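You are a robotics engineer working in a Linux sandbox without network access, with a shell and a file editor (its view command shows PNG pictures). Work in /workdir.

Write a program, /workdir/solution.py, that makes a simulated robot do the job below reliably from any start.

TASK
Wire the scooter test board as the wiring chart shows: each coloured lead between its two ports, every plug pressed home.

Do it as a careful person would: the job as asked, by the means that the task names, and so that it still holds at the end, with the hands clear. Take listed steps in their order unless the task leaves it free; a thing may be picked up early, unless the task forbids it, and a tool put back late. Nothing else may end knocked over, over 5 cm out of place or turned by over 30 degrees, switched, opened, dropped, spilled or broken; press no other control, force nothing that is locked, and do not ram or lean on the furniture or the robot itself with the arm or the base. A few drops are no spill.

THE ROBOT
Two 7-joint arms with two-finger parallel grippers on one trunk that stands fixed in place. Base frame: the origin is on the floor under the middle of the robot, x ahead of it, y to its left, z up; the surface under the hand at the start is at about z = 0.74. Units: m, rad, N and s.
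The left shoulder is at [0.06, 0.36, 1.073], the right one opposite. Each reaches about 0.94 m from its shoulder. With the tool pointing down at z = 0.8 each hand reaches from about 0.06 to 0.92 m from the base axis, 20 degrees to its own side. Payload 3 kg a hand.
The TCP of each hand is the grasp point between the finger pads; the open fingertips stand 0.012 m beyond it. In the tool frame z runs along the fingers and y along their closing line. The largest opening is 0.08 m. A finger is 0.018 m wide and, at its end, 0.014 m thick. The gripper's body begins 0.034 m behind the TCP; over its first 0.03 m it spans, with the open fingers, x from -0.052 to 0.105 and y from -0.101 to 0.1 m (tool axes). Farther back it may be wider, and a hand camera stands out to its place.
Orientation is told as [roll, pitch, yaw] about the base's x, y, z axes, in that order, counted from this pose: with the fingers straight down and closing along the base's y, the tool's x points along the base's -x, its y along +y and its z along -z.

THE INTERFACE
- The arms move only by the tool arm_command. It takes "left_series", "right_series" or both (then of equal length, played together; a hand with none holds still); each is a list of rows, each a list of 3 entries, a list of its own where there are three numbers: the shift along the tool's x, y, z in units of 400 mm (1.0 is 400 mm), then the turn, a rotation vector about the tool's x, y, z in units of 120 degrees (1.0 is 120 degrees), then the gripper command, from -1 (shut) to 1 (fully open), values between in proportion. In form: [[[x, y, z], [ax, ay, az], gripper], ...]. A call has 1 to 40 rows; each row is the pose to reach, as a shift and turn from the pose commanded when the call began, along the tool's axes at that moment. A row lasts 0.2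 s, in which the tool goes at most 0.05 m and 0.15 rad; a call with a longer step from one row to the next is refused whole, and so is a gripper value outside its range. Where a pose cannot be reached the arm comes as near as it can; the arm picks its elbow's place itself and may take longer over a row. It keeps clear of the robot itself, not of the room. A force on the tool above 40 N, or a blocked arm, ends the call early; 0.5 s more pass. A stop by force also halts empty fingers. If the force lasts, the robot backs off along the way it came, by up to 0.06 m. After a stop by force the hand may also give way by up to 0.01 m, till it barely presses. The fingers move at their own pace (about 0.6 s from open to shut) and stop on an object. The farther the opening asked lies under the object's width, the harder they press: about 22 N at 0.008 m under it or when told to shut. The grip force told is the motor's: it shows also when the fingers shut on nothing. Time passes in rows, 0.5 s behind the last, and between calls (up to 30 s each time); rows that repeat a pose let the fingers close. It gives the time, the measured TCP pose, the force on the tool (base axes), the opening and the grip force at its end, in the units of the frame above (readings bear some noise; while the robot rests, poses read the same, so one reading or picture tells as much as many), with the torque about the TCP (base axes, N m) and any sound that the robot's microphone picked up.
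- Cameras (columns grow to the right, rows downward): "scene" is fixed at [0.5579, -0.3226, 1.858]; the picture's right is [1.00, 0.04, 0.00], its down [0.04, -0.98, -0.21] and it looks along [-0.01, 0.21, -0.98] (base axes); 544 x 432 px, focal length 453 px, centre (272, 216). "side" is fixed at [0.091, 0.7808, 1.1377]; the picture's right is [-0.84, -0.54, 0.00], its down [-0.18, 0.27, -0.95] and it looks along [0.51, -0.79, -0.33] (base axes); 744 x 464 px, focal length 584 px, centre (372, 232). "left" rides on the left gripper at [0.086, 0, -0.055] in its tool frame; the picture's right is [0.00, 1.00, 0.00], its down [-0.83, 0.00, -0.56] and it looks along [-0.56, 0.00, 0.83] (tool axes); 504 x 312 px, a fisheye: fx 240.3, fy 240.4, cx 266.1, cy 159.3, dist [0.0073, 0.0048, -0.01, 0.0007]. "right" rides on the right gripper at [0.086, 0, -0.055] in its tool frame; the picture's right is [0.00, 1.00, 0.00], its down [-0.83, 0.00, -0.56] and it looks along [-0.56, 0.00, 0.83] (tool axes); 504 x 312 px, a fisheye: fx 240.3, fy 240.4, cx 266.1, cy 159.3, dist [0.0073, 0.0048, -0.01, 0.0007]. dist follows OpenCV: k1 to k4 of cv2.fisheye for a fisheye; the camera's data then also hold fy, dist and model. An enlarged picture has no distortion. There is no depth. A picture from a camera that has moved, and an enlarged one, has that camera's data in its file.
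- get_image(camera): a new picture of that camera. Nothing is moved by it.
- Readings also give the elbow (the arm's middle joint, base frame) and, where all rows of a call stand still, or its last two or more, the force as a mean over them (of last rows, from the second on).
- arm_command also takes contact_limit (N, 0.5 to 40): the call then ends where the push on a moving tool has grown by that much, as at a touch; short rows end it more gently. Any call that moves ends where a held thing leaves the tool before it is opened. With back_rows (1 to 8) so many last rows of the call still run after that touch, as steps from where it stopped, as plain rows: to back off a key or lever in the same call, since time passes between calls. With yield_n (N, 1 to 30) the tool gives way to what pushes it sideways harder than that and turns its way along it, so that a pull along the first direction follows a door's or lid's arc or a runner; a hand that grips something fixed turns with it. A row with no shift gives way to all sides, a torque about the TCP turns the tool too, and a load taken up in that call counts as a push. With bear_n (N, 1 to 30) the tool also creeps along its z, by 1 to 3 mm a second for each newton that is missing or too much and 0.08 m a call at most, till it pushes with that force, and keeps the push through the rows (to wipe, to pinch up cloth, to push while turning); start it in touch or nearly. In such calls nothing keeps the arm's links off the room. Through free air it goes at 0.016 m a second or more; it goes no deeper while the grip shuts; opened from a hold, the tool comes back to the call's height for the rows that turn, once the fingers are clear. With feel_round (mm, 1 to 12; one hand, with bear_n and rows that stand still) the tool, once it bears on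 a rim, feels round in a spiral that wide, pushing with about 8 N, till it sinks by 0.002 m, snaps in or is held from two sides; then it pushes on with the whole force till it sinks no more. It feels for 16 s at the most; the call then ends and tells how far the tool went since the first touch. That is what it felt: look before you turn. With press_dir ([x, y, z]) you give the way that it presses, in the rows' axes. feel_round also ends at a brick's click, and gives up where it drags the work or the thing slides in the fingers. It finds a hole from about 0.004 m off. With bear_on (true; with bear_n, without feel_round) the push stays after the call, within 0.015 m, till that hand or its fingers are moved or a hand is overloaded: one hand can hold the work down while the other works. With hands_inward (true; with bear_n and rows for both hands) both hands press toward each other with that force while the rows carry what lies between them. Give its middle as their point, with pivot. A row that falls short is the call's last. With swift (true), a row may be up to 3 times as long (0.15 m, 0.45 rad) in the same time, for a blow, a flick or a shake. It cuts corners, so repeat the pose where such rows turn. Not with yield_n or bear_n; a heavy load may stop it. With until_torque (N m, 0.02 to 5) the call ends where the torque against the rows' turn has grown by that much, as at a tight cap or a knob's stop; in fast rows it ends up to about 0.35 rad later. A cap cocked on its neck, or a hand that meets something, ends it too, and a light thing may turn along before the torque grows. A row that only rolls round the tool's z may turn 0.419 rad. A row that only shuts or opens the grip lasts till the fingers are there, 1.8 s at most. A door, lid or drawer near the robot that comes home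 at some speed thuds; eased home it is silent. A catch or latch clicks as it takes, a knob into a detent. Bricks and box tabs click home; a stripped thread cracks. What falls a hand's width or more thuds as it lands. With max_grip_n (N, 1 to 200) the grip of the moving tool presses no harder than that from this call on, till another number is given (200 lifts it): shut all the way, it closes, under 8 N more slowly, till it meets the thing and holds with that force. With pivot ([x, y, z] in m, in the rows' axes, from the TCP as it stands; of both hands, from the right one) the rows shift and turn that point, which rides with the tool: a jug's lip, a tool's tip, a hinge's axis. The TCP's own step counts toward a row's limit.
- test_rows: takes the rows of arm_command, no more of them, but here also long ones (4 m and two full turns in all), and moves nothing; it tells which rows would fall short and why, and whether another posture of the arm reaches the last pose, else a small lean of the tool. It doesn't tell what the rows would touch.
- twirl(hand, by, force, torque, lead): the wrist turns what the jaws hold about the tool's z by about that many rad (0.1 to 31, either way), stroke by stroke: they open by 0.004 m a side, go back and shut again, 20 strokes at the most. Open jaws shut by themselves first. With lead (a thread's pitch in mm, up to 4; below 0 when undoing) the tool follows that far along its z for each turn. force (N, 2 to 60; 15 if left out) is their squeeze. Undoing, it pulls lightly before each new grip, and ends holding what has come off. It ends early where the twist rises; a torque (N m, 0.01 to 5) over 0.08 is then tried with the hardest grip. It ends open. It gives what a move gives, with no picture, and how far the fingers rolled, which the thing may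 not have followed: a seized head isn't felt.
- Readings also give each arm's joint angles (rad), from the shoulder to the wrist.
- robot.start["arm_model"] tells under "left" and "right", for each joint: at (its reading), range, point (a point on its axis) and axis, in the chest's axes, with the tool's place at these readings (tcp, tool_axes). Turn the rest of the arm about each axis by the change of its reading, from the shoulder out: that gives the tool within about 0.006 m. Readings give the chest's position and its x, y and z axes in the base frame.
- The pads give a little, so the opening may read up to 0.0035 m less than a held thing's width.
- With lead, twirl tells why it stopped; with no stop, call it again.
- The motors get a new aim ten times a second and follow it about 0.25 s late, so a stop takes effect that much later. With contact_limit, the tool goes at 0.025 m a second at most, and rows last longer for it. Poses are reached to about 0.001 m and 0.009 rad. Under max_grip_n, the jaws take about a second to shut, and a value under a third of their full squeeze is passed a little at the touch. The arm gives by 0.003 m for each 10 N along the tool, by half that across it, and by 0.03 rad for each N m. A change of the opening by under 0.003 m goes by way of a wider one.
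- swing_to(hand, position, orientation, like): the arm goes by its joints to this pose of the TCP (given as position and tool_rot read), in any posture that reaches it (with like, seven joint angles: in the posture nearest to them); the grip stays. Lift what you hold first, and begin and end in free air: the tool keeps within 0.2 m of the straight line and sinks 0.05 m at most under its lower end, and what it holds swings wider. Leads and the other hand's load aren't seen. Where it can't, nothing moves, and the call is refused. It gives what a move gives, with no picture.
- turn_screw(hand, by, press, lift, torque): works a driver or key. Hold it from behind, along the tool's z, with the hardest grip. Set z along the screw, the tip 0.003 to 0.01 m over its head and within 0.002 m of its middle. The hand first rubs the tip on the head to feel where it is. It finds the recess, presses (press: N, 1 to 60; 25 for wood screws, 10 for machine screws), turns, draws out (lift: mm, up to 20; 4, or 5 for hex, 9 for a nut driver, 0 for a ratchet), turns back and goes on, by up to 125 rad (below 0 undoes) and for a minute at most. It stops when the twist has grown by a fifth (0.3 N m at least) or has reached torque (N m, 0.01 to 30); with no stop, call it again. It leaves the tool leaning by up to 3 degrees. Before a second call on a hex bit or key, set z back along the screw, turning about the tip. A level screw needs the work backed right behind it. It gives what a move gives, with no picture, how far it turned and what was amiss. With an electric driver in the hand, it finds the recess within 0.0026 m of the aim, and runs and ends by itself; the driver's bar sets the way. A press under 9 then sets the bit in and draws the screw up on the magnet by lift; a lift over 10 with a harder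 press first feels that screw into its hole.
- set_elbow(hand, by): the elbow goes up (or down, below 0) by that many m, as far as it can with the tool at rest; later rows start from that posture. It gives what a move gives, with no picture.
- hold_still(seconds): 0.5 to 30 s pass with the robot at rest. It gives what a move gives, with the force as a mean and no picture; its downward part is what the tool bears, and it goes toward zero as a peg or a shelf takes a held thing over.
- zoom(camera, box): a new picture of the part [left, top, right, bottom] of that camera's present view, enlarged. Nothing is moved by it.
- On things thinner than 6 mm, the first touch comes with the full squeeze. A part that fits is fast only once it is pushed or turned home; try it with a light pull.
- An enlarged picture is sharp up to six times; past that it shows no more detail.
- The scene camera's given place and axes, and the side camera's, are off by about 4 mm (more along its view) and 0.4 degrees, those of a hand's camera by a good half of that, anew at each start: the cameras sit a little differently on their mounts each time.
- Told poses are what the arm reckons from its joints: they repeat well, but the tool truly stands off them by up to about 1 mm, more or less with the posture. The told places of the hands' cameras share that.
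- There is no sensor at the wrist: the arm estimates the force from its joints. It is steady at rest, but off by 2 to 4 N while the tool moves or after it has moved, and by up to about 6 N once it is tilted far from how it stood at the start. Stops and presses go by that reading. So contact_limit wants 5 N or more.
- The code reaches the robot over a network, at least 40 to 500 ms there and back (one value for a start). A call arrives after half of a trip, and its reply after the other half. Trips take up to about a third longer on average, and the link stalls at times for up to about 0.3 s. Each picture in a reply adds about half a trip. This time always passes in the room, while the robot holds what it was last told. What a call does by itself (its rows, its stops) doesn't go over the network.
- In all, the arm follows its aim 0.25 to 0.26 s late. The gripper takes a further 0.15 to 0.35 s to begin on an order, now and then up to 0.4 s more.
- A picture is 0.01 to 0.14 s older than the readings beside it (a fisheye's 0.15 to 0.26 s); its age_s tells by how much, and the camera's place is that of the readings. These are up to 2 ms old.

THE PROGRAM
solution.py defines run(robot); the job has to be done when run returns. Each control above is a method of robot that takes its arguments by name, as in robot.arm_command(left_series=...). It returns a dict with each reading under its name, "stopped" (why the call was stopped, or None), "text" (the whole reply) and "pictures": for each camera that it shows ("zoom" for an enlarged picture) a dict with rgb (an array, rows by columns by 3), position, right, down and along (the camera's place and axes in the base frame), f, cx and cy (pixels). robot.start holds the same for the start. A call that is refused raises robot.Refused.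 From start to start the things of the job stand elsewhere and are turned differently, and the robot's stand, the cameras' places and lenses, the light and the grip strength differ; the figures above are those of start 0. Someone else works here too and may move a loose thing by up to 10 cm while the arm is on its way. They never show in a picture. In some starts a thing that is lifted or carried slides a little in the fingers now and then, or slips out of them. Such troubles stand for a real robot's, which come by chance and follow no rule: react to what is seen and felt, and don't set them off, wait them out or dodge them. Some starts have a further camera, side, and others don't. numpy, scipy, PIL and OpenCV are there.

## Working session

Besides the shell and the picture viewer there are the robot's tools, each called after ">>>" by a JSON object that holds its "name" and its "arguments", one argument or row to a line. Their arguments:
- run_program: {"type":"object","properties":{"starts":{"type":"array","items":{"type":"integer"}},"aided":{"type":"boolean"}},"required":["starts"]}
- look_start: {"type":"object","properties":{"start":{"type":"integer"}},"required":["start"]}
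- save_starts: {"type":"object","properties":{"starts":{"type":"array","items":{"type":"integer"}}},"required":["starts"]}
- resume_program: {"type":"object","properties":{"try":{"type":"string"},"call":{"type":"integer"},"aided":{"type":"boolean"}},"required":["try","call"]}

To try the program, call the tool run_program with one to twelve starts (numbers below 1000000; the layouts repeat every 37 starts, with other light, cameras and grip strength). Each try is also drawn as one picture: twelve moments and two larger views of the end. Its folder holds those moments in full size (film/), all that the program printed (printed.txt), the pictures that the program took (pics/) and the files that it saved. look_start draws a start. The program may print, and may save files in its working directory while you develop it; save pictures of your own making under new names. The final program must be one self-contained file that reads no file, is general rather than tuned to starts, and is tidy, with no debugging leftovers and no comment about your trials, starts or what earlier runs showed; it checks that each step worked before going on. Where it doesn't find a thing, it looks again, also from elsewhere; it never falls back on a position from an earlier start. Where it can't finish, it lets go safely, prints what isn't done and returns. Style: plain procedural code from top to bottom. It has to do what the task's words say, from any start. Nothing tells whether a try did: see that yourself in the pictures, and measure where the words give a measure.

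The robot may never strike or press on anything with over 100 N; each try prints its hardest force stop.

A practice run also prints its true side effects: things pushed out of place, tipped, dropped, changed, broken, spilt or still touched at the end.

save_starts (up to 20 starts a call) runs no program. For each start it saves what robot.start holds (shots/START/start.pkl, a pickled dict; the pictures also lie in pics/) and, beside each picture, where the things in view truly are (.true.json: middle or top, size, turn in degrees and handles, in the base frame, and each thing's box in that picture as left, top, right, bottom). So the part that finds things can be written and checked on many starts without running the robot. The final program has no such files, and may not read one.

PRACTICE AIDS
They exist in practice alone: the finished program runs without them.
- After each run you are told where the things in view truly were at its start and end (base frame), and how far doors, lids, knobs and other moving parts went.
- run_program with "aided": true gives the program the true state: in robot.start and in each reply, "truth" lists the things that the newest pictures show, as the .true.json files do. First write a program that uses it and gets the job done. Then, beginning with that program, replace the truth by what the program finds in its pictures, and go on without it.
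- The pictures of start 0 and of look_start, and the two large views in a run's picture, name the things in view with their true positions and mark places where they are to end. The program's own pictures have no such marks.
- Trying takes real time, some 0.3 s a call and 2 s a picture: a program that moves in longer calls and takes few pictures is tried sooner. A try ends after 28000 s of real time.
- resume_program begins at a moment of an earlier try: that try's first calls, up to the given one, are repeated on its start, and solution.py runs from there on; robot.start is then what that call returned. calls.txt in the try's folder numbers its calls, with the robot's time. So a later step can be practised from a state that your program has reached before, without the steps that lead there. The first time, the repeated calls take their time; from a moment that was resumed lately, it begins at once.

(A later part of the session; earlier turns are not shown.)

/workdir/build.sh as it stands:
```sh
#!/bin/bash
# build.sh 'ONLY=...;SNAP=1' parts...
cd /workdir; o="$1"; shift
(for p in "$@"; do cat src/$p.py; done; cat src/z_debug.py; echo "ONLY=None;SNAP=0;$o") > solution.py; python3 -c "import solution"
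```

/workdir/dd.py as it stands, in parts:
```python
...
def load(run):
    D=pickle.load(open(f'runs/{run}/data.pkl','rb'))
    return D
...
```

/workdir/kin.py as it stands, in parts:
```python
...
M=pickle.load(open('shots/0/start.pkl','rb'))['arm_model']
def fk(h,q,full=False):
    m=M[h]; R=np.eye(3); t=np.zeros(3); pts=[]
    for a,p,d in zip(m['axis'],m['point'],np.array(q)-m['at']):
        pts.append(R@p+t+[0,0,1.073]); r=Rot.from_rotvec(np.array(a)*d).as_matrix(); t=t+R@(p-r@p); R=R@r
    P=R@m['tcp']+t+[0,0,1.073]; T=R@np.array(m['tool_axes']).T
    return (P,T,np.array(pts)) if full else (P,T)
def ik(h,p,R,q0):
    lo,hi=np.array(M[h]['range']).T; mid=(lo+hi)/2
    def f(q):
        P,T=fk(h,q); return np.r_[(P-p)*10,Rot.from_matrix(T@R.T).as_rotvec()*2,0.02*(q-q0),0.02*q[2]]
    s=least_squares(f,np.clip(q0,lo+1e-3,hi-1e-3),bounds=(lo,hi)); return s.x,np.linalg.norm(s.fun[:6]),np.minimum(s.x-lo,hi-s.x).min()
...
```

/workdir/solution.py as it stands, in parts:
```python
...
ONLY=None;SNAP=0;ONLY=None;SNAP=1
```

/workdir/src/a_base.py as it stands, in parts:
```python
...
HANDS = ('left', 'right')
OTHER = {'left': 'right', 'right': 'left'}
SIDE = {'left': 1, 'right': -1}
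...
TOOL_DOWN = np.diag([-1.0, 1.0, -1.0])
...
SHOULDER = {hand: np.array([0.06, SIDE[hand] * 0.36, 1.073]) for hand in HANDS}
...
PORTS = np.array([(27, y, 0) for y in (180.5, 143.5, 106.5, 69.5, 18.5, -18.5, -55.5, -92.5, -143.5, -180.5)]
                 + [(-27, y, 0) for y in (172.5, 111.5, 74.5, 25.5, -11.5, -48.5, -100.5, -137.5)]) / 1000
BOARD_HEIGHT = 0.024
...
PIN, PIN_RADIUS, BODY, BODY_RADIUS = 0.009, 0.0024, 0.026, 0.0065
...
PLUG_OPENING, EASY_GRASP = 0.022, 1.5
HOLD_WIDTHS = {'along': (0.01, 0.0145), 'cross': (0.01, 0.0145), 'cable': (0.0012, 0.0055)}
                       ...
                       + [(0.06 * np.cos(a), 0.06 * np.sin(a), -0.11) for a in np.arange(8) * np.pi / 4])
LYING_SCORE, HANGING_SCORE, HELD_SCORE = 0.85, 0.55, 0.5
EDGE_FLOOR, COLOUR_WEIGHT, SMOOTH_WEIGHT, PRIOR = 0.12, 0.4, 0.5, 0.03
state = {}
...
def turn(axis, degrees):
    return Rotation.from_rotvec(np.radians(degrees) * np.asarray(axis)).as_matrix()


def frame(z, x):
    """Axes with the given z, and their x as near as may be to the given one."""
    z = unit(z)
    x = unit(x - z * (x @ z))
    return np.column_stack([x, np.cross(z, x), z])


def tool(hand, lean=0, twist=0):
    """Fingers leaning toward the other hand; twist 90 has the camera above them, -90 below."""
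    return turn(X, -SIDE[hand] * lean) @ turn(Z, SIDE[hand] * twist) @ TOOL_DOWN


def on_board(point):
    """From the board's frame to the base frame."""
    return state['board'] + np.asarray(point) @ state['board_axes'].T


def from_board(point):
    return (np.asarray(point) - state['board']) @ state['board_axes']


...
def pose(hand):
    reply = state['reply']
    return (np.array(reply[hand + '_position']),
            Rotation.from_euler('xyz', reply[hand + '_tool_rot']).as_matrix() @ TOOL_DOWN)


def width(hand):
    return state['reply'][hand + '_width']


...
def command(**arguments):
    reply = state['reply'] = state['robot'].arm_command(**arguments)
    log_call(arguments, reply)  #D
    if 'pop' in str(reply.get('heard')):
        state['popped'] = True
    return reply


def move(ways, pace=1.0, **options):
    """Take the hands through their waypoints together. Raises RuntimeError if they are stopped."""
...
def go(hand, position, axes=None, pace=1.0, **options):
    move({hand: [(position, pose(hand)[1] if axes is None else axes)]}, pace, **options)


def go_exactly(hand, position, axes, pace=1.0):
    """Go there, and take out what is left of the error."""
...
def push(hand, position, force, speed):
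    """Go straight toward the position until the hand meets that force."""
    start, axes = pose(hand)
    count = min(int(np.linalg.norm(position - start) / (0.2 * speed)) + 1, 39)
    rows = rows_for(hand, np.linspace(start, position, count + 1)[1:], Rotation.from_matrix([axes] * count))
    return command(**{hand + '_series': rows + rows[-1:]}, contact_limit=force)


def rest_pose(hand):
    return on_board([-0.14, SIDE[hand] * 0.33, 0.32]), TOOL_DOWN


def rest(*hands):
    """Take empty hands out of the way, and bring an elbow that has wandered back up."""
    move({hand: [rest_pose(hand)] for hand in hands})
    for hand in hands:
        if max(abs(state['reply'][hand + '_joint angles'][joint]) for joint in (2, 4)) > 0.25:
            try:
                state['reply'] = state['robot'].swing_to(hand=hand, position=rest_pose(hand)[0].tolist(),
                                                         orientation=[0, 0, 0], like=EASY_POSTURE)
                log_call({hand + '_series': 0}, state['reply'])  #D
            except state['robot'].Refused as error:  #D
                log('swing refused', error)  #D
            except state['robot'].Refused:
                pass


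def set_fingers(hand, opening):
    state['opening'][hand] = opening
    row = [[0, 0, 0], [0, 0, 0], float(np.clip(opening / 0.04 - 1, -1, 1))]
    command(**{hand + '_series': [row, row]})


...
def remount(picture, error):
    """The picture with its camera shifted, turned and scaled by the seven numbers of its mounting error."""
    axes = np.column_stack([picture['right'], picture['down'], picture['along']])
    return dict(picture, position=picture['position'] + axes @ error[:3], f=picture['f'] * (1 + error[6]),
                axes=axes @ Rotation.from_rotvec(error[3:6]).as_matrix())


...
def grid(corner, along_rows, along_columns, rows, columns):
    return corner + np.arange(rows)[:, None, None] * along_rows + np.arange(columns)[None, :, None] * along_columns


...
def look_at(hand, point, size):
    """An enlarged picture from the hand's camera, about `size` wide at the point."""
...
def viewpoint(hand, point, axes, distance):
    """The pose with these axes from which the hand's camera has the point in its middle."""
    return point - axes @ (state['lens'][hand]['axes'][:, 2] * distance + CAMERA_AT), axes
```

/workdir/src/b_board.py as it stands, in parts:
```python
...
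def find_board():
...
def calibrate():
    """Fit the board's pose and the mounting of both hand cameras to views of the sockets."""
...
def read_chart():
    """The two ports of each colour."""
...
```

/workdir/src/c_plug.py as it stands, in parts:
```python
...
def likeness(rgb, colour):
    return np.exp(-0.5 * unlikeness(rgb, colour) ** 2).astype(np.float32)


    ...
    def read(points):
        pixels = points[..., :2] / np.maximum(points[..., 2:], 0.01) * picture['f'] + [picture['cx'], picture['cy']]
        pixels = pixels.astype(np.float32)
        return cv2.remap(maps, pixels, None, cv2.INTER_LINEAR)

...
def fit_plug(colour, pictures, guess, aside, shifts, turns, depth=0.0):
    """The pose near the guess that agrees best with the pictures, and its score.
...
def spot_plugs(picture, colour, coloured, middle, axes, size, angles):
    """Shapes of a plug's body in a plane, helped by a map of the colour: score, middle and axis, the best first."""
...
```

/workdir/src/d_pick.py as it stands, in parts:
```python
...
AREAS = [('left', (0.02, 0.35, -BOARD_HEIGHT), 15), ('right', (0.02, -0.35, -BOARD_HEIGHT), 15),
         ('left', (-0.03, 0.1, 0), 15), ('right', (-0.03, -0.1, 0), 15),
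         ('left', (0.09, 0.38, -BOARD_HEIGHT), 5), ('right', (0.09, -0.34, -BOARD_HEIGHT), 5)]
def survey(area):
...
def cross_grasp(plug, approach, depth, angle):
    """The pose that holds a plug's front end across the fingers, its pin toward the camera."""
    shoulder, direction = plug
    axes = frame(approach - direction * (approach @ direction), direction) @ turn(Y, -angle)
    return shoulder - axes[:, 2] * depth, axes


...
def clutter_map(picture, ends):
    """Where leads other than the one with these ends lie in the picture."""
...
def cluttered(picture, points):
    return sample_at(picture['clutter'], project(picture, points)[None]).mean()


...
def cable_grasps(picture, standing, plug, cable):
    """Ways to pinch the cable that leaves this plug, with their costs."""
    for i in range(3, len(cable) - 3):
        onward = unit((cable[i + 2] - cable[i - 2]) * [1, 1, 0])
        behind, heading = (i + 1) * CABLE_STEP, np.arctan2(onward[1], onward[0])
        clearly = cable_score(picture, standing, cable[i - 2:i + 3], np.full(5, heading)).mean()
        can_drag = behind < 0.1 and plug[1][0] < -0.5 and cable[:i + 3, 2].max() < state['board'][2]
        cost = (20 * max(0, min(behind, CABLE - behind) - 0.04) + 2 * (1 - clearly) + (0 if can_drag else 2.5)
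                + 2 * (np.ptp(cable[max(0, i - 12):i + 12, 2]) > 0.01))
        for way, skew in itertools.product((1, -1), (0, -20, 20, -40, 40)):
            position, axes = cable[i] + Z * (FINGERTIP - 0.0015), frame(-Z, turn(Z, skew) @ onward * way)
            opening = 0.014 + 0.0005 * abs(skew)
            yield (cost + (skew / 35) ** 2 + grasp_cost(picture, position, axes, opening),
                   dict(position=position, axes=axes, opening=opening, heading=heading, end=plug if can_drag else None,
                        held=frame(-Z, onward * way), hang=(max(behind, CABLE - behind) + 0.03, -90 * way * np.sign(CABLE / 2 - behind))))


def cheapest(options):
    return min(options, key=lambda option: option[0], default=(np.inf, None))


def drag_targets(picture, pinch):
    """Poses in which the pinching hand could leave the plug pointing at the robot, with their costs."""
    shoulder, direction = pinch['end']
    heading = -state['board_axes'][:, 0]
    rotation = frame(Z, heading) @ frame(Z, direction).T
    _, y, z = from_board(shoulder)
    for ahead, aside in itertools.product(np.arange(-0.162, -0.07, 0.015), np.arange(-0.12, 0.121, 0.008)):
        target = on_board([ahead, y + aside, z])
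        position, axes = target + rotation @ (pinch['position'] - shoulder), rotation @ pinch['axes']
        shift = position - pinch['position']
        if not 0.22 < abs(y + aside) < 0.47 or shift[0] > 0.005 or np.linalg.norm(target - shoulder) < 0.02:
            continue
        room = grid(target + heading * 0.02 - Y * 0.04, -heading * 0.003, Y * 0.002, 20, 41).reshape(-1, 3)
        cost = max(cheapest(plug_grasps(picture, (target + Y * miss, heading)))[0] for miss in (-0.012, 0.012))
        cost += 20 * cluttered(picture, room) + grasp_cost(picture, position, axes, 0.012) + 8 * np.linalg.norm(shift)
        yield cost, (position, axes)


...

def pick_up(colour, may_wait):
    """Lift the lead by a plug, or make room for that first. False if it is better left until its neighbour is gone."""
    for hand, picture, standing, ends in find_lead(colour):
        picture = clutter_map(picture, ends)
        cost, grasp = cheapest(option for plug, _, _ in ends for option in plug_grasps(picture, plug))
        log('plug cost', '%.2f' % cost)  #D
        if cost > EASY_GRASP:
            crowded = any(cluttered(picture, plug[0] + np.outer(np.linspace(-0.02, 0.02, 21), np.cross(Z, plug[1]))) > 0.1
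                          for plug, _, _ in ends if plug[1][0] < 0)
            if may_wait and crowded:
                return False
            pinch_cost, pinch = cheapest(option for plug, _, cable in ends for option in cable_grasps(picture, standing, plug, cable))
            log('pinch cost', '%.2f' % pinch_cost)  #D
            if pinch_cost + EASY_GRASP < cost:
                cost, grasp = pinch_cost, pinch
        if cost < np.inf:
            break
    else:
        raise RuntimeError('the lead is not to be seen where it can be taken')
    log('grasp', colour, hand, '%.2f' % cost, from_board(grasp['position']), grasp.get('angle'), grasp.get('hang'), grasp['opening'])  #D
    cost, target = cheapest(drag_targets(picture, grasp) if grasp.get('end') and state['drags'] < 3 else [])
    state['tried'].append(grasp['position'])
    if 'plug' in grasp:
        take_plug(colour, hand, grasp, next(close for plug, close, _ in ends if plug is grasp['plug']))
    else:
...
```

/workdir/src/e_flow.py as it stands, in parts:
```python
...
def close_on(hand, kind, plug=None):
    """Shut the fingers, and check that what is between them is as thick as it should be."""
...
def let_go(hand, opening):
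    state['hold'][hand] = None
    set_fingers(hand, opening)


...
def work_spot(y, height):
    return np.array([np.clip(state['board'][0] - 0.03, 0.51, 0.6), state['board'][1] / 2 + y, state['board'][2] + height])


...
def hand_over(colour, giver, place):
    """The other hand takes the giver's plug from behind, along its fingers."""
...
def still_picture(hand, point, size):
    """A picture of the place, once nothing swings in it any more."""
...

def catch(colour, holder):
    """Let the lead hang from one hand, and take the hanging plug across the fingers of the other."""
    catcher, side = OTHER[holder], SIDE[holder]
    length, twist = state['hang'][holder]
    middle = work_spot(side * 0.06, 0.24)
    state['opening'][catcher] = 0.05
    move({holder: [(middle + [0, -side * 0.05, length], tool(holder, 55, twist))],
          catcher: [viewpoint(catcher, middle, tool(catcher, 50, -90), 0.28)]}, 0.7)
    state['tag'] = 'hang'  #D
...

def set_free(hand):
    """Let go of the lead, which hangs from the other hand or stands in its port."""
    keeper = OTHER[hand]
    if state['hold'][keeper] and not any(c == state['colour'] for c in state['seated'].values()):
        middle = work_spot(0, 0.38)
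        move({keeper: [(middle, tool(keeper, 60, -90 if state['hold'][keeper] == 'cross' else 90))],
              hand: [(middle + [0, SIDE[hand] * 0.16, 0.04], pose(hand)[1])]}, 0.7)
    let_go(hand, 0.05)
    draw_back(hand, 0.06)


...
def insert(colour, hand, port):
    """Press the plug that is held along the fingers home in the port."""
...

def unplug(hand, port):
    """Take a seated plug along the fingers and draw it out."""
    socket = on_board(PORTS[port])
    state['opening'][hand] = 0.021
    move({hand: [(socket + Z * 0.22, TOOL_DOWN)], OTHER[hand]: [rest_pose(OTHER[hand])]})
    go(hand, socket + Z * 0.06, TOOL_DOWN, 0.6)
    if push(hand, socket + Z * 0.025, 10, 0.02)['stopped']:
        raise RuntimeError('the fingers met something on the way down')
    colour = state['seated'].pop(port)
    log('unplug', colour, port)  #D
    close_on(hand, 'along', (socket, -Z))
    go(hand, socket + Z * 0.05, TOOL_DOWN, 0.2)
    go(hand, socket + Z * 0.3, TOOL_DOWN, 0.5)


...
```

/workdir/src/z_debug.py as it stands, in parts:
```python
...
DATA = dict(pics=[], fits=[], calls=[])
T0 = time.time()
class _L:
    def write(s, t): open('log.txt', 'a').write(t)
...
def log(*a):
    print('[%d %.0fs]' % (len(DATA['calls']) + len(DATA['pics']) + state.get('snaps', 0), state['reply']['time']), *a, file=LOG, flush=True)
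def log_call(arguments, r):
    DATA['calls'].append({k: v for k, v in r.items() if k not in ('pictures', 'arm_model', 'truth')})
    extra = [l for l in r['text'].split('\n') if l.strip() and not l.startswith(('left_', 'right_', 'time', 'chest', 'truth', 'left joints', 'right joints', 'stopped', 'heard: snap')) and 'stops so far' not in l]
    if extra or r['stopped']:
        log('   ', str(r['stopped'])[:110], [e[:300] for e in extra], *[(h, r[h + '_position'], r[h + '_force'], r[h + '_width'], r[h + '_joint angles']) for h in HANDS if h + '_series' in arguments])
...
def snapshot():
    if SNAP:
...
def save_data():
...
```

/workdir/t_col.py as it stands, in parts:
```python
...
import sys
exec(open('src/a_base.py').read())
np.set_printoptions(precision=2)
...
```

View /workdir/v/a.png

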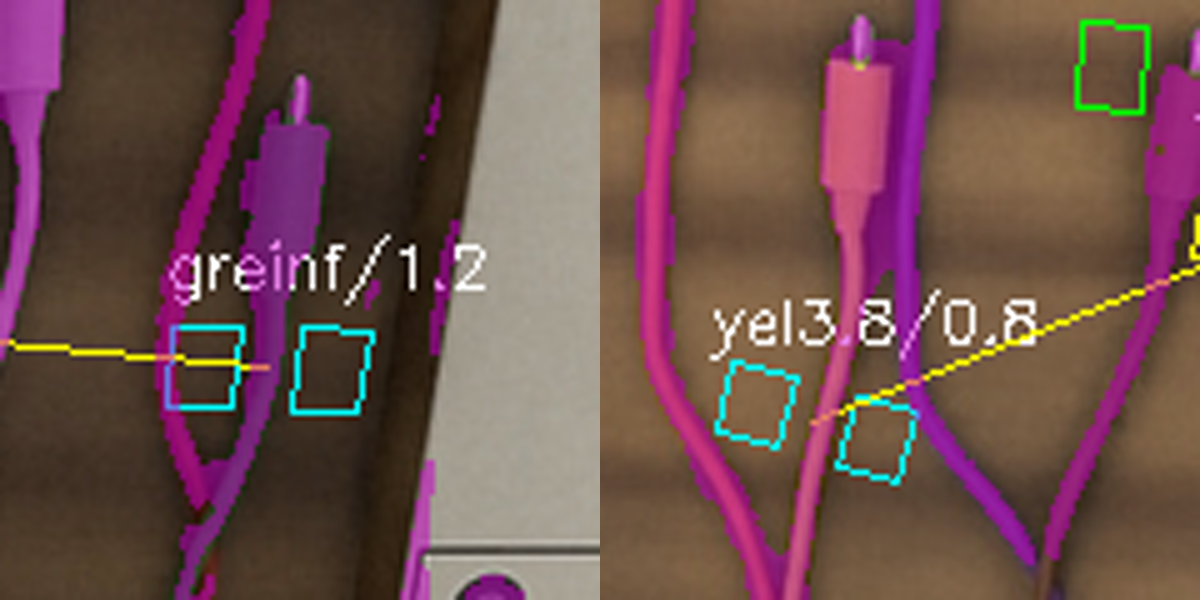

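```bash
cd /workdir; python3 - <<'EOF'
s=open('src/d_pick.py').read()
s=s.replace("rotation @ (pinch['position'] - shoulder), rotation @ pinch['axes']","rotation @ (pinch['position'] - shoulder), rotation @ pinch['square']")
s=s.replace("held=frame(-Z, onward * way)","square=frame(-Z, onward * way)")
s=s.replace("opening = 0.014 + 0.0005 * abs(skew)","opening = 0.013 + 0.0005 * abs(skew)")
a=s.index("        if cost > EASY_GRASP:"); b=s.index("        if cost < np.inf:\n            break")
s=s[:a]+'''        if cost > EASY_GRASP:
            pinch_cost, pinch = cheapest(option for plug, _, cable in ends for option in cable_grasps(picture, standing, plug, cable))
            log('pinch cost', '%.2f' % pinch_cost)  #D
            if may_wait and pinch_cost > 2 * EASY_GRASP:
                return False
            if pinch_cost + EASY_GRASP < cost:
                cost, grasp = pinch_cost, pinch
'''+s[b:]
s=s.replace("False if it is better left until its neighbour is gone.","False if it had better wait for its neighbours to go.")
s=s.replace('''def pick_up(''','''def lay_down(hand):
    """Lay the lead that hangs from this hand on a free strip of the table."""
    picture = clutter_map(state['surveys'][AREAS[HANDS.index(hand)]], [])
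    y = min(SIDE[hand] * np.arange(0.29, 0.385, 0.01), key=lambda y: cluttered(
        picture, on_board(grid(np.array([-0.15, y - 0.03, -BOARD_HEIGHT]), X * 0.004, Y * 0.002, 60, 31)).reshape(-1, 3)))
    move({hand: [(on_board([0.02, y, 0.38]), TOOL_DOWN)], OTHER[hand]: [rest_pose(OTHER[hand])]}, 0.7)
    move({hand: [(on_board([x, y, z]), TOOL_DOWN) for x, z in ((0.13, 0.29), (0.02, 0.12), (-0.11, 0.012))]}, 0.5)
    let_go(hand, 0.04)
    go(hand, on_board([-0.14, y, 0.2]), TOOL_DOWN, 0.7)


def pick_up(''')
open('src/d_pick.py','w').write(s)

s=open('src/e_flow.py').read()
a=s.index("def catch("); b=s.index("def set_free")
s=s[:a]+'''def find_hanging(colour, views, middle):
    """The plug that hangs about the middle in two pictures, each given with the way that it looks."""
    spots = []
    for picture, way in views:
        coloured = likeness(cv2.blur(picture['rgb'], (3, 3)), colour) * 0.6
        found = spot_plugs(picture, colour, coloured, middle, frame(way, -Z), 0.24, range(-50, 51, 10))
        spots += [(rank - value, point, axis, picture, way) for rank, (value, point, axis) in enumerate(found[:5])]
    best = (None, 0)
    for _, point, axis, picture, way in sorted(spots, key=lambda spot: spot[0]):
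        pictures = [picture] + [other for other, _ in views if other is not picture]
        state['fit'] = 'hang'  #D
        fit = fit_plug(colour, pictures, (point + axis * BODY / 2, axis), np.cross(way, axis), (0.003, 0.0015, 0.0002), (5, 18), 0.035)
        best = max(best, fit, key=lambda fit: fit[1])
        if best[1] > HANGING_SCORE + 0.35:
            break
    if best[1] < HANGING_SCORE:
        raise RuntimeError('no plug is seen hanging')
    return best[0]


def catch(colour, holder):
    """Let the lead hang from one hand, and take the hanging plug across the fingers of the other."""
    catcher, side = OTHER[holder], SIDE[holder]
    length, twist = state['hang'][holder]
    middle = work_spot(side * 0.06, 0.3)
    yaw = turn(Z, side * (0, 45, 20)[state['mishaps'] % 3])
    ahead = yaw @ Y * -side * (0.05 if state['hold'][holder] == 'along' else 0)
    front, aslant = np.eye(3), turn(Z, -side * 40)
    state['opening'][catcher] = 0.05
    move({holder: [(middle + ahead + Z * length, yaw @ tool(holder, 55, twist))],
          catcher: [viewpoint(catcher, middle, aslant @ tool(catcher, 50, -90), 0.27)]}, 0.7)
    state['tag'] = 'hang'  #D
    views = [(still_picture(catcher, middle, 0.24), aslant @ Y * side)]
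    go(catcher, *viewpoint(catcher, middle, front @ tool(catcher, 50, -90), 0.25))
    state['tag'] = 'hang'  #D
    views.append((look_at(catcher, middle, 0.24), front @ Y * side))
    plug = find_hanging(colour, views, middle)
    closer = look_at(catcher, plug[0] - plug[1] * BODY / 2, 0.08)
    state['fit'] = 'hang2'  #D
    plug, score = fit_plug(colour, [views[0][0], closer], plug, X, (0.002, 0.002, 0.004), (4, 8))
    log('hanging', plug[0] - middle, plug[1])  #D
    grasps = [cross_grasp(plug, turn(Z, -side * azimuth) @ Y * side, 0.004, angle) for azimuth, angle in ((0, 14), (20, 9), (40, 4))]
    position, axes = min(grasps, key=lambda grasp: max(grasp[1][2, 2], 0.5))
    if score < HANGING_SCORE or plug[1][2] > -0.5 or position[2] - 0.28 * axes[2, 2] < state['board'][2] + 0.09:
        raise RuntimeError('the plug does not hang so that it can be taken')
    go(catcher, position - axes[:, 2] * 0.07, axes)
    go_exactly(catcher, position, axes, 0.6)
    close_on(catcher, 'cross', plug)
    if state['hold'][holder] == 'cross':
        state['hold'][holder] = 'cable'


'''+s[b:]
a=s.index("def unplug(")
s=s[:a]+'''def grip_standing(port):
    """Take the plug that stands in a port along the fingers of the nearer hand."""
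    hand, socket = min(HANDS, key=lambda hand: reach_to(hand, [port])), on_board(PORTS[port])
    state['opening'][hand] = 0.021
    move({hand: [(socket + Z * 0.22, TOOL_DOWN)], OTHER[hand]: [rest_pose(OTHER[hand])]})
    go(hand, socket + Z * 0.065, TOOL_DOWN, 0.6)
    if push(hand, socket + Z * 0.025, 10, 0.02)['stopped']:
        raise RuntimeError('the fingers met something on the way down')
    del state['seated'][port]
    close_on(hand, 'along', (socket, -Z))
    return hand


def unplug(port):
    log('unplug', port)  #D
    hand = grip_standing(port)
    go(hand, on_board(PORTS[port]) + Z * 0.05, TOOL_DOWN, 0.2)
    go(hand, on_board(PORTS[port]) + Z * 0.3, TOOL_DOWN, 0.5)


def press_again(port):
    log('press again', port)  #D
    colour = state['seated'][port]
    hand = grip_standing(port)
    push(hand, on_board(PORTS[port]) + Z * 0.012, 22, 0.015)
    state['seated'][port] = colour
    let_go(hand, 0.022)
    go(hand, on_board(PORTS[port]) + Z * 0.2, TOOL_DOWN, 0.7)


# ---------------------------------------------------------------- the job

def attempt(step, *arguments):
    """Carry out a step; None if it went wrong."""
    try:
        return step(*arguments) is not False
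    except (RuntimeError, state['robot'].Refused) as error:
        print(f'{step.__name__}: {error}')
        log('MISHAP', state.get('colour'), error)  #D
        snapshot()  #D
        return None


def back_off(hand):
    """Draw an empty hand back from whatever it is at, to where it has room."""
    set_fingers(hand, max(width(hand), 0.02))
    position, axes = pose(hand)
    go(hand, position - axes[:, 2] * [1, 1, axes[2, 2] < 0] * 0.08, axes, 0.7)
    x, y, z = from_board(pose(hand)[0])
    if z < 0.2 and not state['hold'][OTHER[hand]]:
        go(hand, on_board([min(x, 0.08), np.clip(y, -0.35, 0.4), 0.2]), pace=0.7)


def regroup():
    """After a mishap: note what the hands still hold, and draw the empty ones back."""
    for hand in HANDS:
        if state['hold'][hand] and width(hand) < HOLD_WIDTHS[state['hold'][hand]][0]:
            state['hold'][hand] = 'cable' if width(hand) > HOLD_WIDTHS['cable'][0] else None
    for hand in HANDS:
        if not state['hold'][hand]:
            attempt(back_off, hand)


def reach_to(hand, ports):
    """How far out the hand has to go for these ports; the other one needs room beside it."""
    if hand == 'left' and PORTS[ports, 1].min() < -0.03:
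        return np.inf
    return np.linalg.norm((on_board(PORTS[ports]) - SHOULDER[hand])[:, :2], axis=1).max()


def holding(kind):
    return next((hand for hand in HANDS if state['hold'][hand] == kind), None)


def next_step(colour, ports, may_wait):
    """Take the lead one step further, from whatever the hands now hold."""
    along, cross, cable = holding('along'), holding('cross'), holding('cable')
    free = [port for port in ports if port not in state['seated']]
    log('step', colour, dict(state['hold']), free)  #D
    if cable and (state['hold'][OTHER[cable]] or len(free) == 1):
        return set_free(cable)
    if along and (cross or len(free) == 1):
        return insert(colour, along, max(free, key=lambda port: PORTS[port, 1] * SIDE[along]))
    if along or cable:
        return catch(colour, along or cable)
    if cross and len(free) == 1:
        return hand_over(colour, cross, pose(cross)[0])
    if cross and reach_to(OTHER[cross], ports) <= max(0.76, reach_to(cross, ports)):
        return hand_over(colour, cross, work_spot(0, 0.38))
    if cross:
        return catch(colour, cross)
    if len(free) == 1:
        return unplug(next(port for port in ports if port not in free))
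    return pick_up(colour, may_wait)


def put_aside(ports):
    """Leave a lead that would not go in on the table, where it is in nobody's way."""
    seated = [port for port in ports if port in state['seated']]
    holders = [hand for hand in HANDS if state['hold'][hand]]
    if holders and (seated or len(holders) == 2):
        set_free(holders[-1])
    if seated:
        unplug(seated[0])
    for hand in HANDS:
        if state['hold'][hand]:
            lay_down(hand)


def clear_hands():
    for hand in HANDS:
        if state['hold'][hand]:
            let_go(hand, 0.04)
    low = [hand for hand in HANDS if pose(hand)[0][2] < state['board'][2] + 0.25]
    if low:
        move({hand: [(pose(hand)[0] + Z * 0.08, pose(hand)[1])] for hand in low})
    rest(*HANDS)


def wire(colour, ports, may_wait):
    """Wire one lead: True when it is in, False if it had better wait, None if it went wrong."""
    state.update(colour=colour, misses=0, drags=0, mishaps=0)
    outcome = True
    while any(port not in state['seated'] for port in ports) and outcome is not False:
        outcome = attempt(next_step, colour, ports, may_wait)
        if outcome is None:
            state['mishaps'] += 1
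            regroup()
            if state['mishaps'] == 5:
                attempt(put_aside, ports)
                break
    attempt(clear_hands)
    return outcome


def wire_all(wiring):
    """Wire the leads that are not in yet: back row first, since each loop lies over the ports behind it."""
    def span(colour):
        return PORTS[wiring[colour], 1].min() - 0.005, PORTS[wiring[colour], 1].max() + 0.005

    pending = sorted((c for c in wiring if any(port not in state['seated'] for port in wiring[c])),
                     key=lambda c: (-PORTS[wiring[c], 0].sum(), np.ptp(span(c))))
    pending = [c for c in pending if not ONLY or c in ONLY]  #D
    failures, waiting = [], set()
    while pending:
        ready = [c for i, c in enumerate(pending) if not any(span(c)[0] < span(b)[1] and span(b)[0] < span(c)[1] for b in pending[:i])]
        fresh = [c for c in ready if c not in waiting]
        colour = (fresh or ready)[0]
        outcome = wire(colour, wiring[colour], bool(fresh))
        snapshot()  #D
        waiting = set() if outcome else waiting | {colour}
        if outcome is None:
            failures.append(colour)
        if outcome or failures.count(colour) == 2:
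            pending.remove(colour)


def doubtful_ports():
    """Look at the plugs from the front; the ports whose plug is not seen standing fully home."""
    doubtful = []
    for hand in HANDS:
        pictures, aim = [], on_board([0, SIDE[hand] * 0.1, 0.01])
        state['opening'][hand] = 0.08
        for twist, pitch in ((0, -12), (-40, -5)):
            go(hand, *viewpoint(hand, aim, tool(hand, 0, twist) @ turn(Y, pitch), 0.33))
            state['tag'] = 'inspect'  #D
            pictures.append(look_at(hand, aim, 0.24))
        rest(hand)
        for port, colour in state['seated'].items():
            if PORTS[port, 1] * SIDE[hand] > 0:
                socket = on_board(PORTS[port])
                state['fit'] = 'seated'  #D
                (shoulder, _), score = fit_plug(colour, pictures, (socket, -Z), X, (0.004, 0.0005, 0.0005), (1, 1))
                if score < SEATED_SCORE or shoulder[2] > socket[2] + 0.0035:
                    doubtful.append(port)
    return doubtful


def check_plugs():
    """Feel each plug that looks wrong: it is pressed again, or else known to be out."""
    for port in doubtful_ports():
        if attempt(press_again, port) is None:
            regroup()
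        attempt(clear_hands)


def prepare():
    find_board()
    calibrate()
    state['wiring'] = read_chart()
    for area in AREAS[:2]:
        survey(area)


def run(robot):
    start = robot.start
    state.update(robot=robot, reply=start, seated={}, in_hand={}, hang={}, lens={}, surveys={}, tried=[],
                 hold={h: None for h in HANDS}, opening={h: 0.08 for h in HANDS},
                 mount={h: np.zeros(7) for h in HANDS}, balance={h: np.ones(3) for h in HANDS})
    for hand in HANDS:
        lens = remount(start['pictures'][hand], np.zeros(7))
        state['lens'][hand] = dict(lens, axes=pose(hand)[1].T @ lens['axes'])
    if not (attempt(prepare) or attempt(prepare)):
        print('Not done: no lead is wired.')
        return
    for _ in range(2):
        wire_all(state['wiring'])
        attempt(check_plugs)
        missing = [colour for colour, ports in state['wiring'].items() if any(port not in state['seated'] for port in ports)]
        missing = [c for c in missing if not ONLY or c in ONLY]  #D
        if not missing:
            break
    attempt(clear_hands)
    print('Not done: these leads are not wired: ' + ', '.join(missing) if missing else 'All leads are wired.')
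'''
open('src/e_flow.py','w').write(s)
s=open('src/a_base.py').read()
s=s.replace("LYING_SCORE, HANGING_SCORE, HELD_SCORE = 0.85, 0.55, 0.5","LYING_SCORE, HANGING_SCORE, HELD_SCORE, SEATED_SCORE = 0.85, 0.6, 0.45, 0.3")
s=s.replace("""    if 'pop' in str(reply.get('heard')):
        state['popped'] = True
""","")
s=s.replace("""            except state['robot'].Refused as error:  #D
                log('swing refused', error)  #D
""","").replace("log_call({hand + '_series': 0}, state['reply'])  #D","log_call({hand + '_series': 0}, state['reply']); log('swing', state['reply'][hand + '_joint angles'])  #D")
open('src/a_base.py','w').write(s)
s=open('src/z_debug.py').read()
s=s.replace("print('[%d %.0fs]' % (len(DATA['calls']) + len(DATA['pics']) + state.get('snaps', 0), state['reply']['time'])","print('[%d %.0fs %.0fr]' % (len(DATA['calls']) + len(DATA['pics']) + state.get('snaps', 0), state['reply']['time'], time.time() - T0)")
s+='''_run = run
def run(robot):
    try:
        _run(robot)
    finally:
        snapshot(); state['surveys'] = 0; save_data()
'''
open('src/z_debug.py','w').write(s)
EOF
cat > k3.py <<'EOF'
from kin import *
import kin
exec(open('src/a_base.py').read()); exec(open('src/e_flow.py').read())
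import pickle
D=pickle.load(open('runs/013_start0/data.pkl','rb')); state.update(D['state'])
for s in (0,9,11,19):
    C=pickle.load(open(f'runs/013_start{s}/data.pkl','rb'))['calls']
    for h in HANDS:
        q=np.array([c[h+'_joint angles'] for c in C]); lo,hi=np.array(M[h]['range']).T; print(s,h,'min margin',np.minimum(q-lo,hi-q).min(0),'max |q3|',abs(q[:,2]).max())
def t(n,h,p,R,q7):
    q,e,m=ik(h,p,R,np.array([0.1,0.1,0,2.0,0,1.0,q7])); P,T,pts=fk(h,q,True); print('%-10s'%n,h,p.round(2),q.round(2),'err %.3f marg %.2f'%(e,m),'wrist',pts[4].round(2),'elb',pts[3].round(2))
for b in ((.52,.08),(.685,-.13)):
  state['board']=np.array([*b,.764])
  for holder in HANDS:
    c=OTHER[holder]; side=SIDE[holder]; m=work_spot(side*.06,.3)
    for yaw in (0,45):
        yw=turn(Z,side*yaw); t('hold',holder,m+Z*.305,yw@tool(holder,55,90),side*1.5)
    t('view40',c,*viewpoint(c,m,turn(Z,-side*40)@tool(c,50,-90),.27),side*1.)
    t('catch40',c,*cross_grasp((m,-Z),turn(Z,-side*40)@Y*side,.004,30),side*1.) if 0 else 0
EOF
python3 k3.py
```

```text
0 left min margin [0.412 0.005 0.911 0.283 0.619 0.394 0.457] max |q3| 1.951
0 right min margin [1.656 0.833 1.972 0.215 0.789 0.429 0.367] max |q3| 0.89
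9 left min margin [2.056 0.546 2.155 0.344 0.556 0.559 0.325] max |q3| 0.707
9 right min margin [2.288 0.787 2.487 0.442 0.965 0.649 0.457] max |q3| 0.375
11 left min margin [0.056 0.07  0.731 0.091 0.595 0.155 0.475] max |q3| 2.131
11 right min margin [1.136 0.796 1.44  0.079 0.647 0.325 0.005] max |q3| 1.422
19 left min margin [2.255 0.766 2.387 0.496 0.45  0.566 0.382] max |q3| 0.475
19 right min margin [2.225 0.902 2.314 0.436 0.761 0.545 0.258] max |q3| 0.548
hold       left [0.51 0.1  1.37] [ 0.3  -0.29 -0.05  1.87  0.93  1.37  1.7 ] err 0.000 marg 0.37 wrist [0.42 0.28 1.48] elb [0.05 0.37 1.4 ]
hold       left [0.51 0.1  1.37] [-0.96 -1.04  0.76  2.12  1.51  1.36  2.08] err 0.016 marg 0.00 wrist [0.32 0.18 1.45] elb [-0.03  0.13  1.28]
view40     right [ 0.4  -0.03  1.12] [ 1.02 -0.51 -0.35  2.81 -0.38 -0.04  0.15] err 0.001 marg 0.23 wrist [ 0.27 -0.2   1.19] elb [ 0.04 -0.45  1.39]
hold       right [ 0.51 -0.02  1.37] [ 2.17 -1.04 -1.04  1.86 -0.46  0.98 -3.65] err 0.001 marg 0.00 wrist [ 0.47 -0.23  1.42] elb [ 0.26 -0.53  1.27]
hold       right [ 0.51 -0.02  1.37] [ 0.85 -0.41 -0.19  2.13  0.09  0.46 -3.34] err 0.001 marg 0.31 wrist [ 0.34 -0.16  1.42] elb [ 0.04 -0.41  1.4 ]
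view40     left [0.4  0.11 1.12] [ 0.78 -0.72 -0.05  2.9   0.74  0.12 -0.85] err 0.001 marg 0.13 wrist [0.22 0.22 1.21] elb [-0.04  0.47  1.37]
hold       left [ 0.6  -0.01  1.37] [0.27 0.08 0.12 1.47 0.91 1.26 1.82] err 0.000 marg 0.26 wrist [0.51 0.18 1.47] elb [0.16 0.32 1.38]
hold       left [ 0.6  -0.01  1.37] [-1.14 -0.84  1.12  1.8   1.57  1.1   2.08] err 0.215 marg 0.00 wrist [0.41 0.1  1.43] elb [0.04 0.14 1.31]
view40     right [ 0.49 -0.14  1.12] [ 1.19 -0.63 -0.8   2.75 -0.2   0.07 -0.37] err 0.001 marg 0.29 wrist [ 0.33 -0.28  1.19] elb [ 0.06 -0.51  1.36]
hold       right [ 0.6  -0.12  1.37] [ 2.34 -1.39 -0.92  1.59 -0.81  1.38 -3.65] err 0.001 marg 0.00 wrist [ 0.56 -0.34  1.42] elb [ 0.32 -0.53  1.18]
hold       right [ 0.6  -0.12  1.37] [ 1.05 -0.38 -0.58  2.02  0.2   0.54 -3.65] err 0.002 marg 0.00 wrist [ 0.42 -0.25  1.42] elb [ 0.07 -0.43  1.39]
view40     left [0.49 0.01 1.12] [ 0.68 -0.22  0.12  2.45  1.13  0.08 -1.15] err 0.002 marg 0.59 wrist [0.31 0.09 1.23] elb [0.06 0.34 1.4 ]
```

```bash
cd /workdir; python3 - <<'EOF'
s=open('src/e_flow.py').read()
s=s.replace("""    yaw = turn(Z, side * (0, 45, 20)[state['mishaps'] % 3])
    ahead = yaw @ Y * -side * (0.05 if state['hold'][holder] == 'along' else 0)
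    front, aslant = np.eye(3), turn(Z, -side * 40)
""","""    twist *= (1, 1, 0.5, 0.75)[state['mishaps'] % 4]
    ahead = -side * (0.05 if state['hold'][holder] == 'along' else 0)
    aslant = turn(Z, -side * 35)
""").replace("(middle + ahead + Z * length, yaw @ tool(holder, 55, twist))","(middle + [0, ahead, length], tool(holder, 55, twist))")
s=s.replace("aslant @ tool(catcher, 50, -90), 0.27)","aslant @ tool(catcher, 50, -90), 0.26)").replace("front @ tool(","tool(").replace("front @ Y * side","Y * side")
open('src/e_flow.py','w').write(s)
EOF
cat > k3.py <<'EOF'
from kin import *
import kin
exec(open('src/a_base.py').read()); exec(open('src/e_flow.py').read())
import pickle
print(M['left']['range'])
for s in (0,9,11):
    D=pickle.load(open(f'runs/013_start{s}/data.pkl','rb')); C=D['calls']; seen=set()
    for p in D['pics']:
        if p['tag']=='hang' and p['hand'] not in seen:
            seen.add(p['hand']); c=next(c for c in C if c['time']==p['time']); h=OTHER[p['hand']]; q=np.array(c[h+'_joint angles']); P,A=p['poses'][h]
            q2,e,m=ik(h,P+Z*.06,A,q); print(s,'holder',h,P.round(2),q,'->',q2.round(2),'%.3f %.2f'%(e,m))
            h=p['hand']; q=np.array(c[h+'_joint angles']); print('    catcher',q)
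EOF
python3 k3.py
```

```text
[[-2.86234, 2.86234], [-1.72788, 1.72788], [-2.86234, 2.86234], [0.10472, 3.03687], [-2.86234, 2.86234], [-0.57596, 3.12414], [-3.64774, 2.07694]]
0 holder left [ 0.55 -0.03  1.26] [ 0.358 -0.073  0.131  1.911  1.018  1.023  1.62 ] -> [ 0.39 -0.08  0.09  1.79  0.95  1.1   1.74] 0.000 0.34
    catcher [ 0.595 -0.086 -0.415  2.304  1.021  1.03  -2.005]
0 holder right [ 0.55 -0.04  1.31] [ 0.658 -0.164 -0.284  1.88   0.92   1.176  1.669] -> [ 0.55 -0.14 -0.2   1.72  0.9   1.28  1.77] 0.000 0.31
    catcher [ 0.372 -0.031 -0.045  2.26   1.107  0.942 -1.955]
9 holder right [ 0.6  -0.07  1.25] [ 0.206 -0.016  0.058  1.831  0.998  1.222  1.513] -> [ 0.22 -0.02  0.03  1.7   0.96  1.31  1.62] 0.000 0.45
    catcher [-0.014  0.145  0.368  2.061  1.051  0.916 -1.897]
9 holder left [ 0.6  -0.05  1.31] [0.435 0.117 0.04  1.571 0.944 1.121 1.747] -> [0.44 0.15 0.02 1.4  0.9  1.22 1.86] 0.000 0.21
    catcher [ 0.19   0.072 -0.094  2.124  1.011  1.121 -2.026]
11 holder right [ 0.51 -0.02  1.25] [ 0.391 -0.232  0.042  2.082  1.03   1.059  1.578] -> [ 0.39 -0.24  0.03  1.96  0.97  1.14  1.69] 0.000 0.38
    catcher [ 0.344 -0.147 -0.045  2.389  1.101  0.953 -1.979]
11 holder left [0.51 0.   1.25] [ 0.07  -0.222  0.361  2.054  1.103  1.087  1.562] -> [ 0.18 -0.22  0.25  1.93  1.03  1.15  1.69] 0.000 0.39
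    catcher [ 0.752 -0.187 -0.482  2.414  1.018  0.923 -1.965]
```

```bash
cd /workdir; cat >> src/z_debug.py <<'EOF'
_attempt = attempt
def attempt(step, *a):
    if time.time() - T0 > CAP: raise TimeoutError('debug cap')
    return _attempt(step, *a)
CAP = 6500
EOF
cat > src/y_test.py <<'EOF'
def run(robot, _r=run):
    _r(robot)
    w = state['wiring']
    log('TEST press'); attempt(press_again, w['blue'][0]); attempt(clear_hands)
    log('TEST aside'); state['colour'] = 'blue'; state['mishaps'] = 0
    attempt(unplug, w['blue'][0]); attempt(set_free, holding('along')) if 0 else 0
EOF
python3 - <<'EOF'
open('/workdir/src/y_test.py','w').write('''def run(robot, _r=run):
    _r(robot)
    w = state['wiring']
    if w['blue'][0] not in state['seated']: return
    log('TEST press'); attempt(press_again, w['blue'][0]); attempt(clear_hands)
    log('TEST aside'); state['colour'] = 'blue'; state['mishaps'] = 0
    hand = grip_standing(w['blue'][1]); p = pose(hand)[0]; go(hand, p + Z * .03, TOOL_DOWN, .2); go(hand, p + [-.03, 0, .1], TOOL_DOWN, .5)
    attempt(put_aside, w['blue']); attempt(clear_hands); snapshot()
    log('TEST rewire'); wire_all(w)
''')
EOF
./build.sh "ONLY=['orange','blue'];SNAP=1;CAP=2200" a_base b_board c_plug d_pick e_flow y_test; python3 -m pyflakes solution.py 2>&1 | head
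```

```text
python3.13: No module named pyflakes
```

>>> {"name": "run_program", "arguments": {
  "starts": [37,56,57],
  "aided": true
}}

```text
start 37: the program ran to its end; ended at 507 s after 295 calls; force stops 0; side effects: none; picture: runs/014_start37/film.png
truly, at the start (base frame, m): orange patch lead middle [0.646, 0.169, 0.743]; orange plug middle [0.499, 0.165, 0.746], turned -88.0 degrees; orange plug middle [0.793, 0.173, 0.746], turned -88.0 degrees; yellow patch lead middle [0.618, 0.204, 0.743]; yellow plug middle [0.471, 0.198, 0.746], turned -88.0 degrees; yellow plug middle [0.765, 0.21, 0.746], turned -88.0 degrees; purple patch lead middle [0.637, 0.26, 0.743]; purple plug middle [0.49, 0.262, 0.746], turned -91.0 degrees; purple plug middle [0.784, 0.257, 0.746], turned -91.0 degrees; brown patch lead middle [0.628, 0.314, 0.743]; brown plug middle [0.481, 0.32, 0.746], turned -92.0 degrees; brown plug middle [0.776, 0.309, 0.746], turned -92.0 degrees; black patch lead middle [0.625, 0.378, 0.743]; black plug middle [0.479, 0.389, 0.746], turned -94.0 degrees; black plug middle [0.772, 0.368, 0.746], turned -94.0 degrees; green patch lead middle [0.638, -0.321, 0.743]
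truly, at the end (base frame, m): orange patch lead middle [0.645, -0.192, 0.818]; orange plug middle [0.603, -0.214, 0.777], turned -79.0 degrees; orange plug middle [0.603, -0.163, 0.777], turned -106.0 degrees; yellow patch lead middle [0.617, 0.206, 0.743]; yellow plug middle [0.47, 0.198, 0.747], turned -88.0 degrees; yellow plug middle [0.763, 0.211, 0.747], turned -91.0 degrees; purple patch lead middle [0.637, 0.26, 0.743]; purple plug middle [0.49, 0.262, 0.746], turned -91.0 degrees; purple plug middle [0.784, 0.257, 0.746], turned -91.0 degrees; brown patch lead middle [0.628, 0.314, 0.743]; brown plug middle [0.481, 0.32, 0.746], turned -92.0 degrees; brown plug middle [0.776, 0.309, 0.746], turned -92.0 degrees; black patch lead middle [0.625, 0.378, 0.743]; black plug middle [0.479, 0.389, 0.746], turned -94.0 degrees; black plug middle [0.772, 0.368, 0.746], turned -94.0 degrees; green patch lead middle [0.638, -0.321, 0.743]
All leads are wired.

start 56: the program ran to its end; ended at 583 s after 352 calls; force stops 1, the hardest at 40 N; side effects: none; picture: runs/014_start56/film.png
truly, at the start (base frame, m): orange patch lead middle [0.692, 0.237, 0.743]; orange plug middle [0.545, 0.238, 0.746], turned -90.0 degrees; orange plug middle [0.839, 0.236, 0.746], turned -91.0 degrees; yellow patch lead middle [0.762, 0.259, 0.743]; yellow plug middle [0.615, 0.276, 0.746], turned -98.0 degrees; yellow plug middle [0.908, 0.243, 0.746], turned -97.0 degrees; purple patch lead middle [0.697, 0.306, 0.744]; purple plug middle [0.552, 0.29, 0.746], turned -90.0 degrees; purple plug middle [0.836, 0.352, 0.747], turned -64.0 degrees; brown patch lead middle [0.761, 0.323, 0.744]; brown plug middle [0.617, 0.345, 0.746], turned -101.0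 degrees; brown plug middle [0.908, 0.31, 0.746], turned -96.0 degrees; black patch lead middle [0.725, 0.461, 0.743]; black plug middle [0.579, 0.479, 0.746], turned -97.0 degrees; black plug middle [0.871, 0.442, 0.746], turned -97.0 degrees; green patch lead middle [0.707, -0.262, 0.743]
truly, at the end (base frame, m): orange patch lead middle [0.743, -0.14, 0.822]; orange plug middle [0.702, -0.164, 0.777], turned -87.0 degrees; orange plug middle [0.702, -0.113, 0.777], turned -100.0 degrees; yellow patch lead middle [0.762, 0.26, 0.743]; yellow plug middle [0.615, 0.276, 0.747], turned -96.0 degrees; yellow plug middle [0.908, 0.243, 0.746], turned -97.0 degrees; purple patch lead middle [0.697, 0.305, 0.744]; purple plug middle [0.552, 0.29, 0.747], turned -90.0 degrees; purple plug middle [0.836, 0.352, 0.747], turned -64.0 degrees; brown patch lead middle [0.761, 0.323, 0.744]; brown plug middle [0.617, 0.345, 0.747], turned -102.0 degrees; brown plug middle [0.908, 0.309, 0.747], turned -96.0 degrees; black patch lead middle [0.725, 0.461, 0.743]; black plug middle [0.579, 0.479, 0.746], turned -97.0 degrees; black plug middle [0.871, 0.442, 0.746], turned -97.0 degrees; green patch lead middle [0.707, -0.262, 0.743]
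All leads are wired.
next_step: the plug does not sit well across the fingers

start 57: the program ran to its end; ended at 478 s after 286 calls; force stops 0; side effects: none; picture: runs/014_start57/film.png
truly, at the start (base frame, m): orange patch lead middle [0.59, 0.173, 0.743]; orange plug middle [0.443, 0.165, 0.746], turned -87.0 degrees; orange plug middle [0.737, 0.181, 0.746], turned -87.0 degrees; yellow patch lead middle [0.627, 0.222, 0.743]; yellow plug middle [0.479, 0.225, 0.746], turned -91.0 degrees; yellow plug middle [0.774, 0.218, 0.746], turned -91.0 degrees; purple patch lead middle [0.653, 0.275, 0.743]; purple plug middle [0.506, 0.276, 0.746], turned -90.0 degrees; purple plug middle [0.8, 0.273, 0.746], turned -90.0 degrees; brown patch lead middle [0.64, 0.366, 0.743]; brown plug middle [0.499, 0.407, 0.746], turned -102.0 degrees; brown plug middle [0.782, 0.326, 0.746], turned -103.0 degrees; black patch lead middle [0.6, 0.386, 0.744]; black plug middle [0.461, 0.341, 0.746], turned -76.0 degrees; black plug middle [0.738, 0.43, 0.746], turned -78.0 degrees; green patch lead middle [0.596, -0.327, 0.743]
truly, at the end (base frame, m): orange patch lead middle [0.644, -0.196, 0.818]; orange plug middle [0.602, -0.214, 0.777], turned -96.0 degrees; orange plug middle [0.602, -0.163, 0.777], turned -90.0 degrees; yellow patch lead middle [0.627, 0.222, 0.743]; yellow plug middle [0.479, 0.225, 0.746], turned -91.0 degrees; yellow plug middle [0.774, 0.218, 0.746], turned -91.0 degrees; purple patch lead middle [0.653, 0.275, 0.743]; purple plug middle [0.506, 0.276, 0.746], turned -90.0 degrees; purple plug middle [0.8, 0.273, 0.746], turned -90.0 degrees; brown patch lead middle [0.64, 0.366, 0.743]; brown plug middle [0.499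, 0.407, 0.746], turned -102.0 degrees; brown plug middle [0.782, 0.326, 0.746], turned -103.0 degrees; black patch lead middle [0.6, 0.386, 0.744]; black plug middle [0.461, 0.341, 0.746], turned -76.0 degrees; black plug middle [0.738, 0.43, 0.746], turned -78.0 degrees; green patch lead middle [0.596, -0.327, 0.743]
All leads are wired.
```

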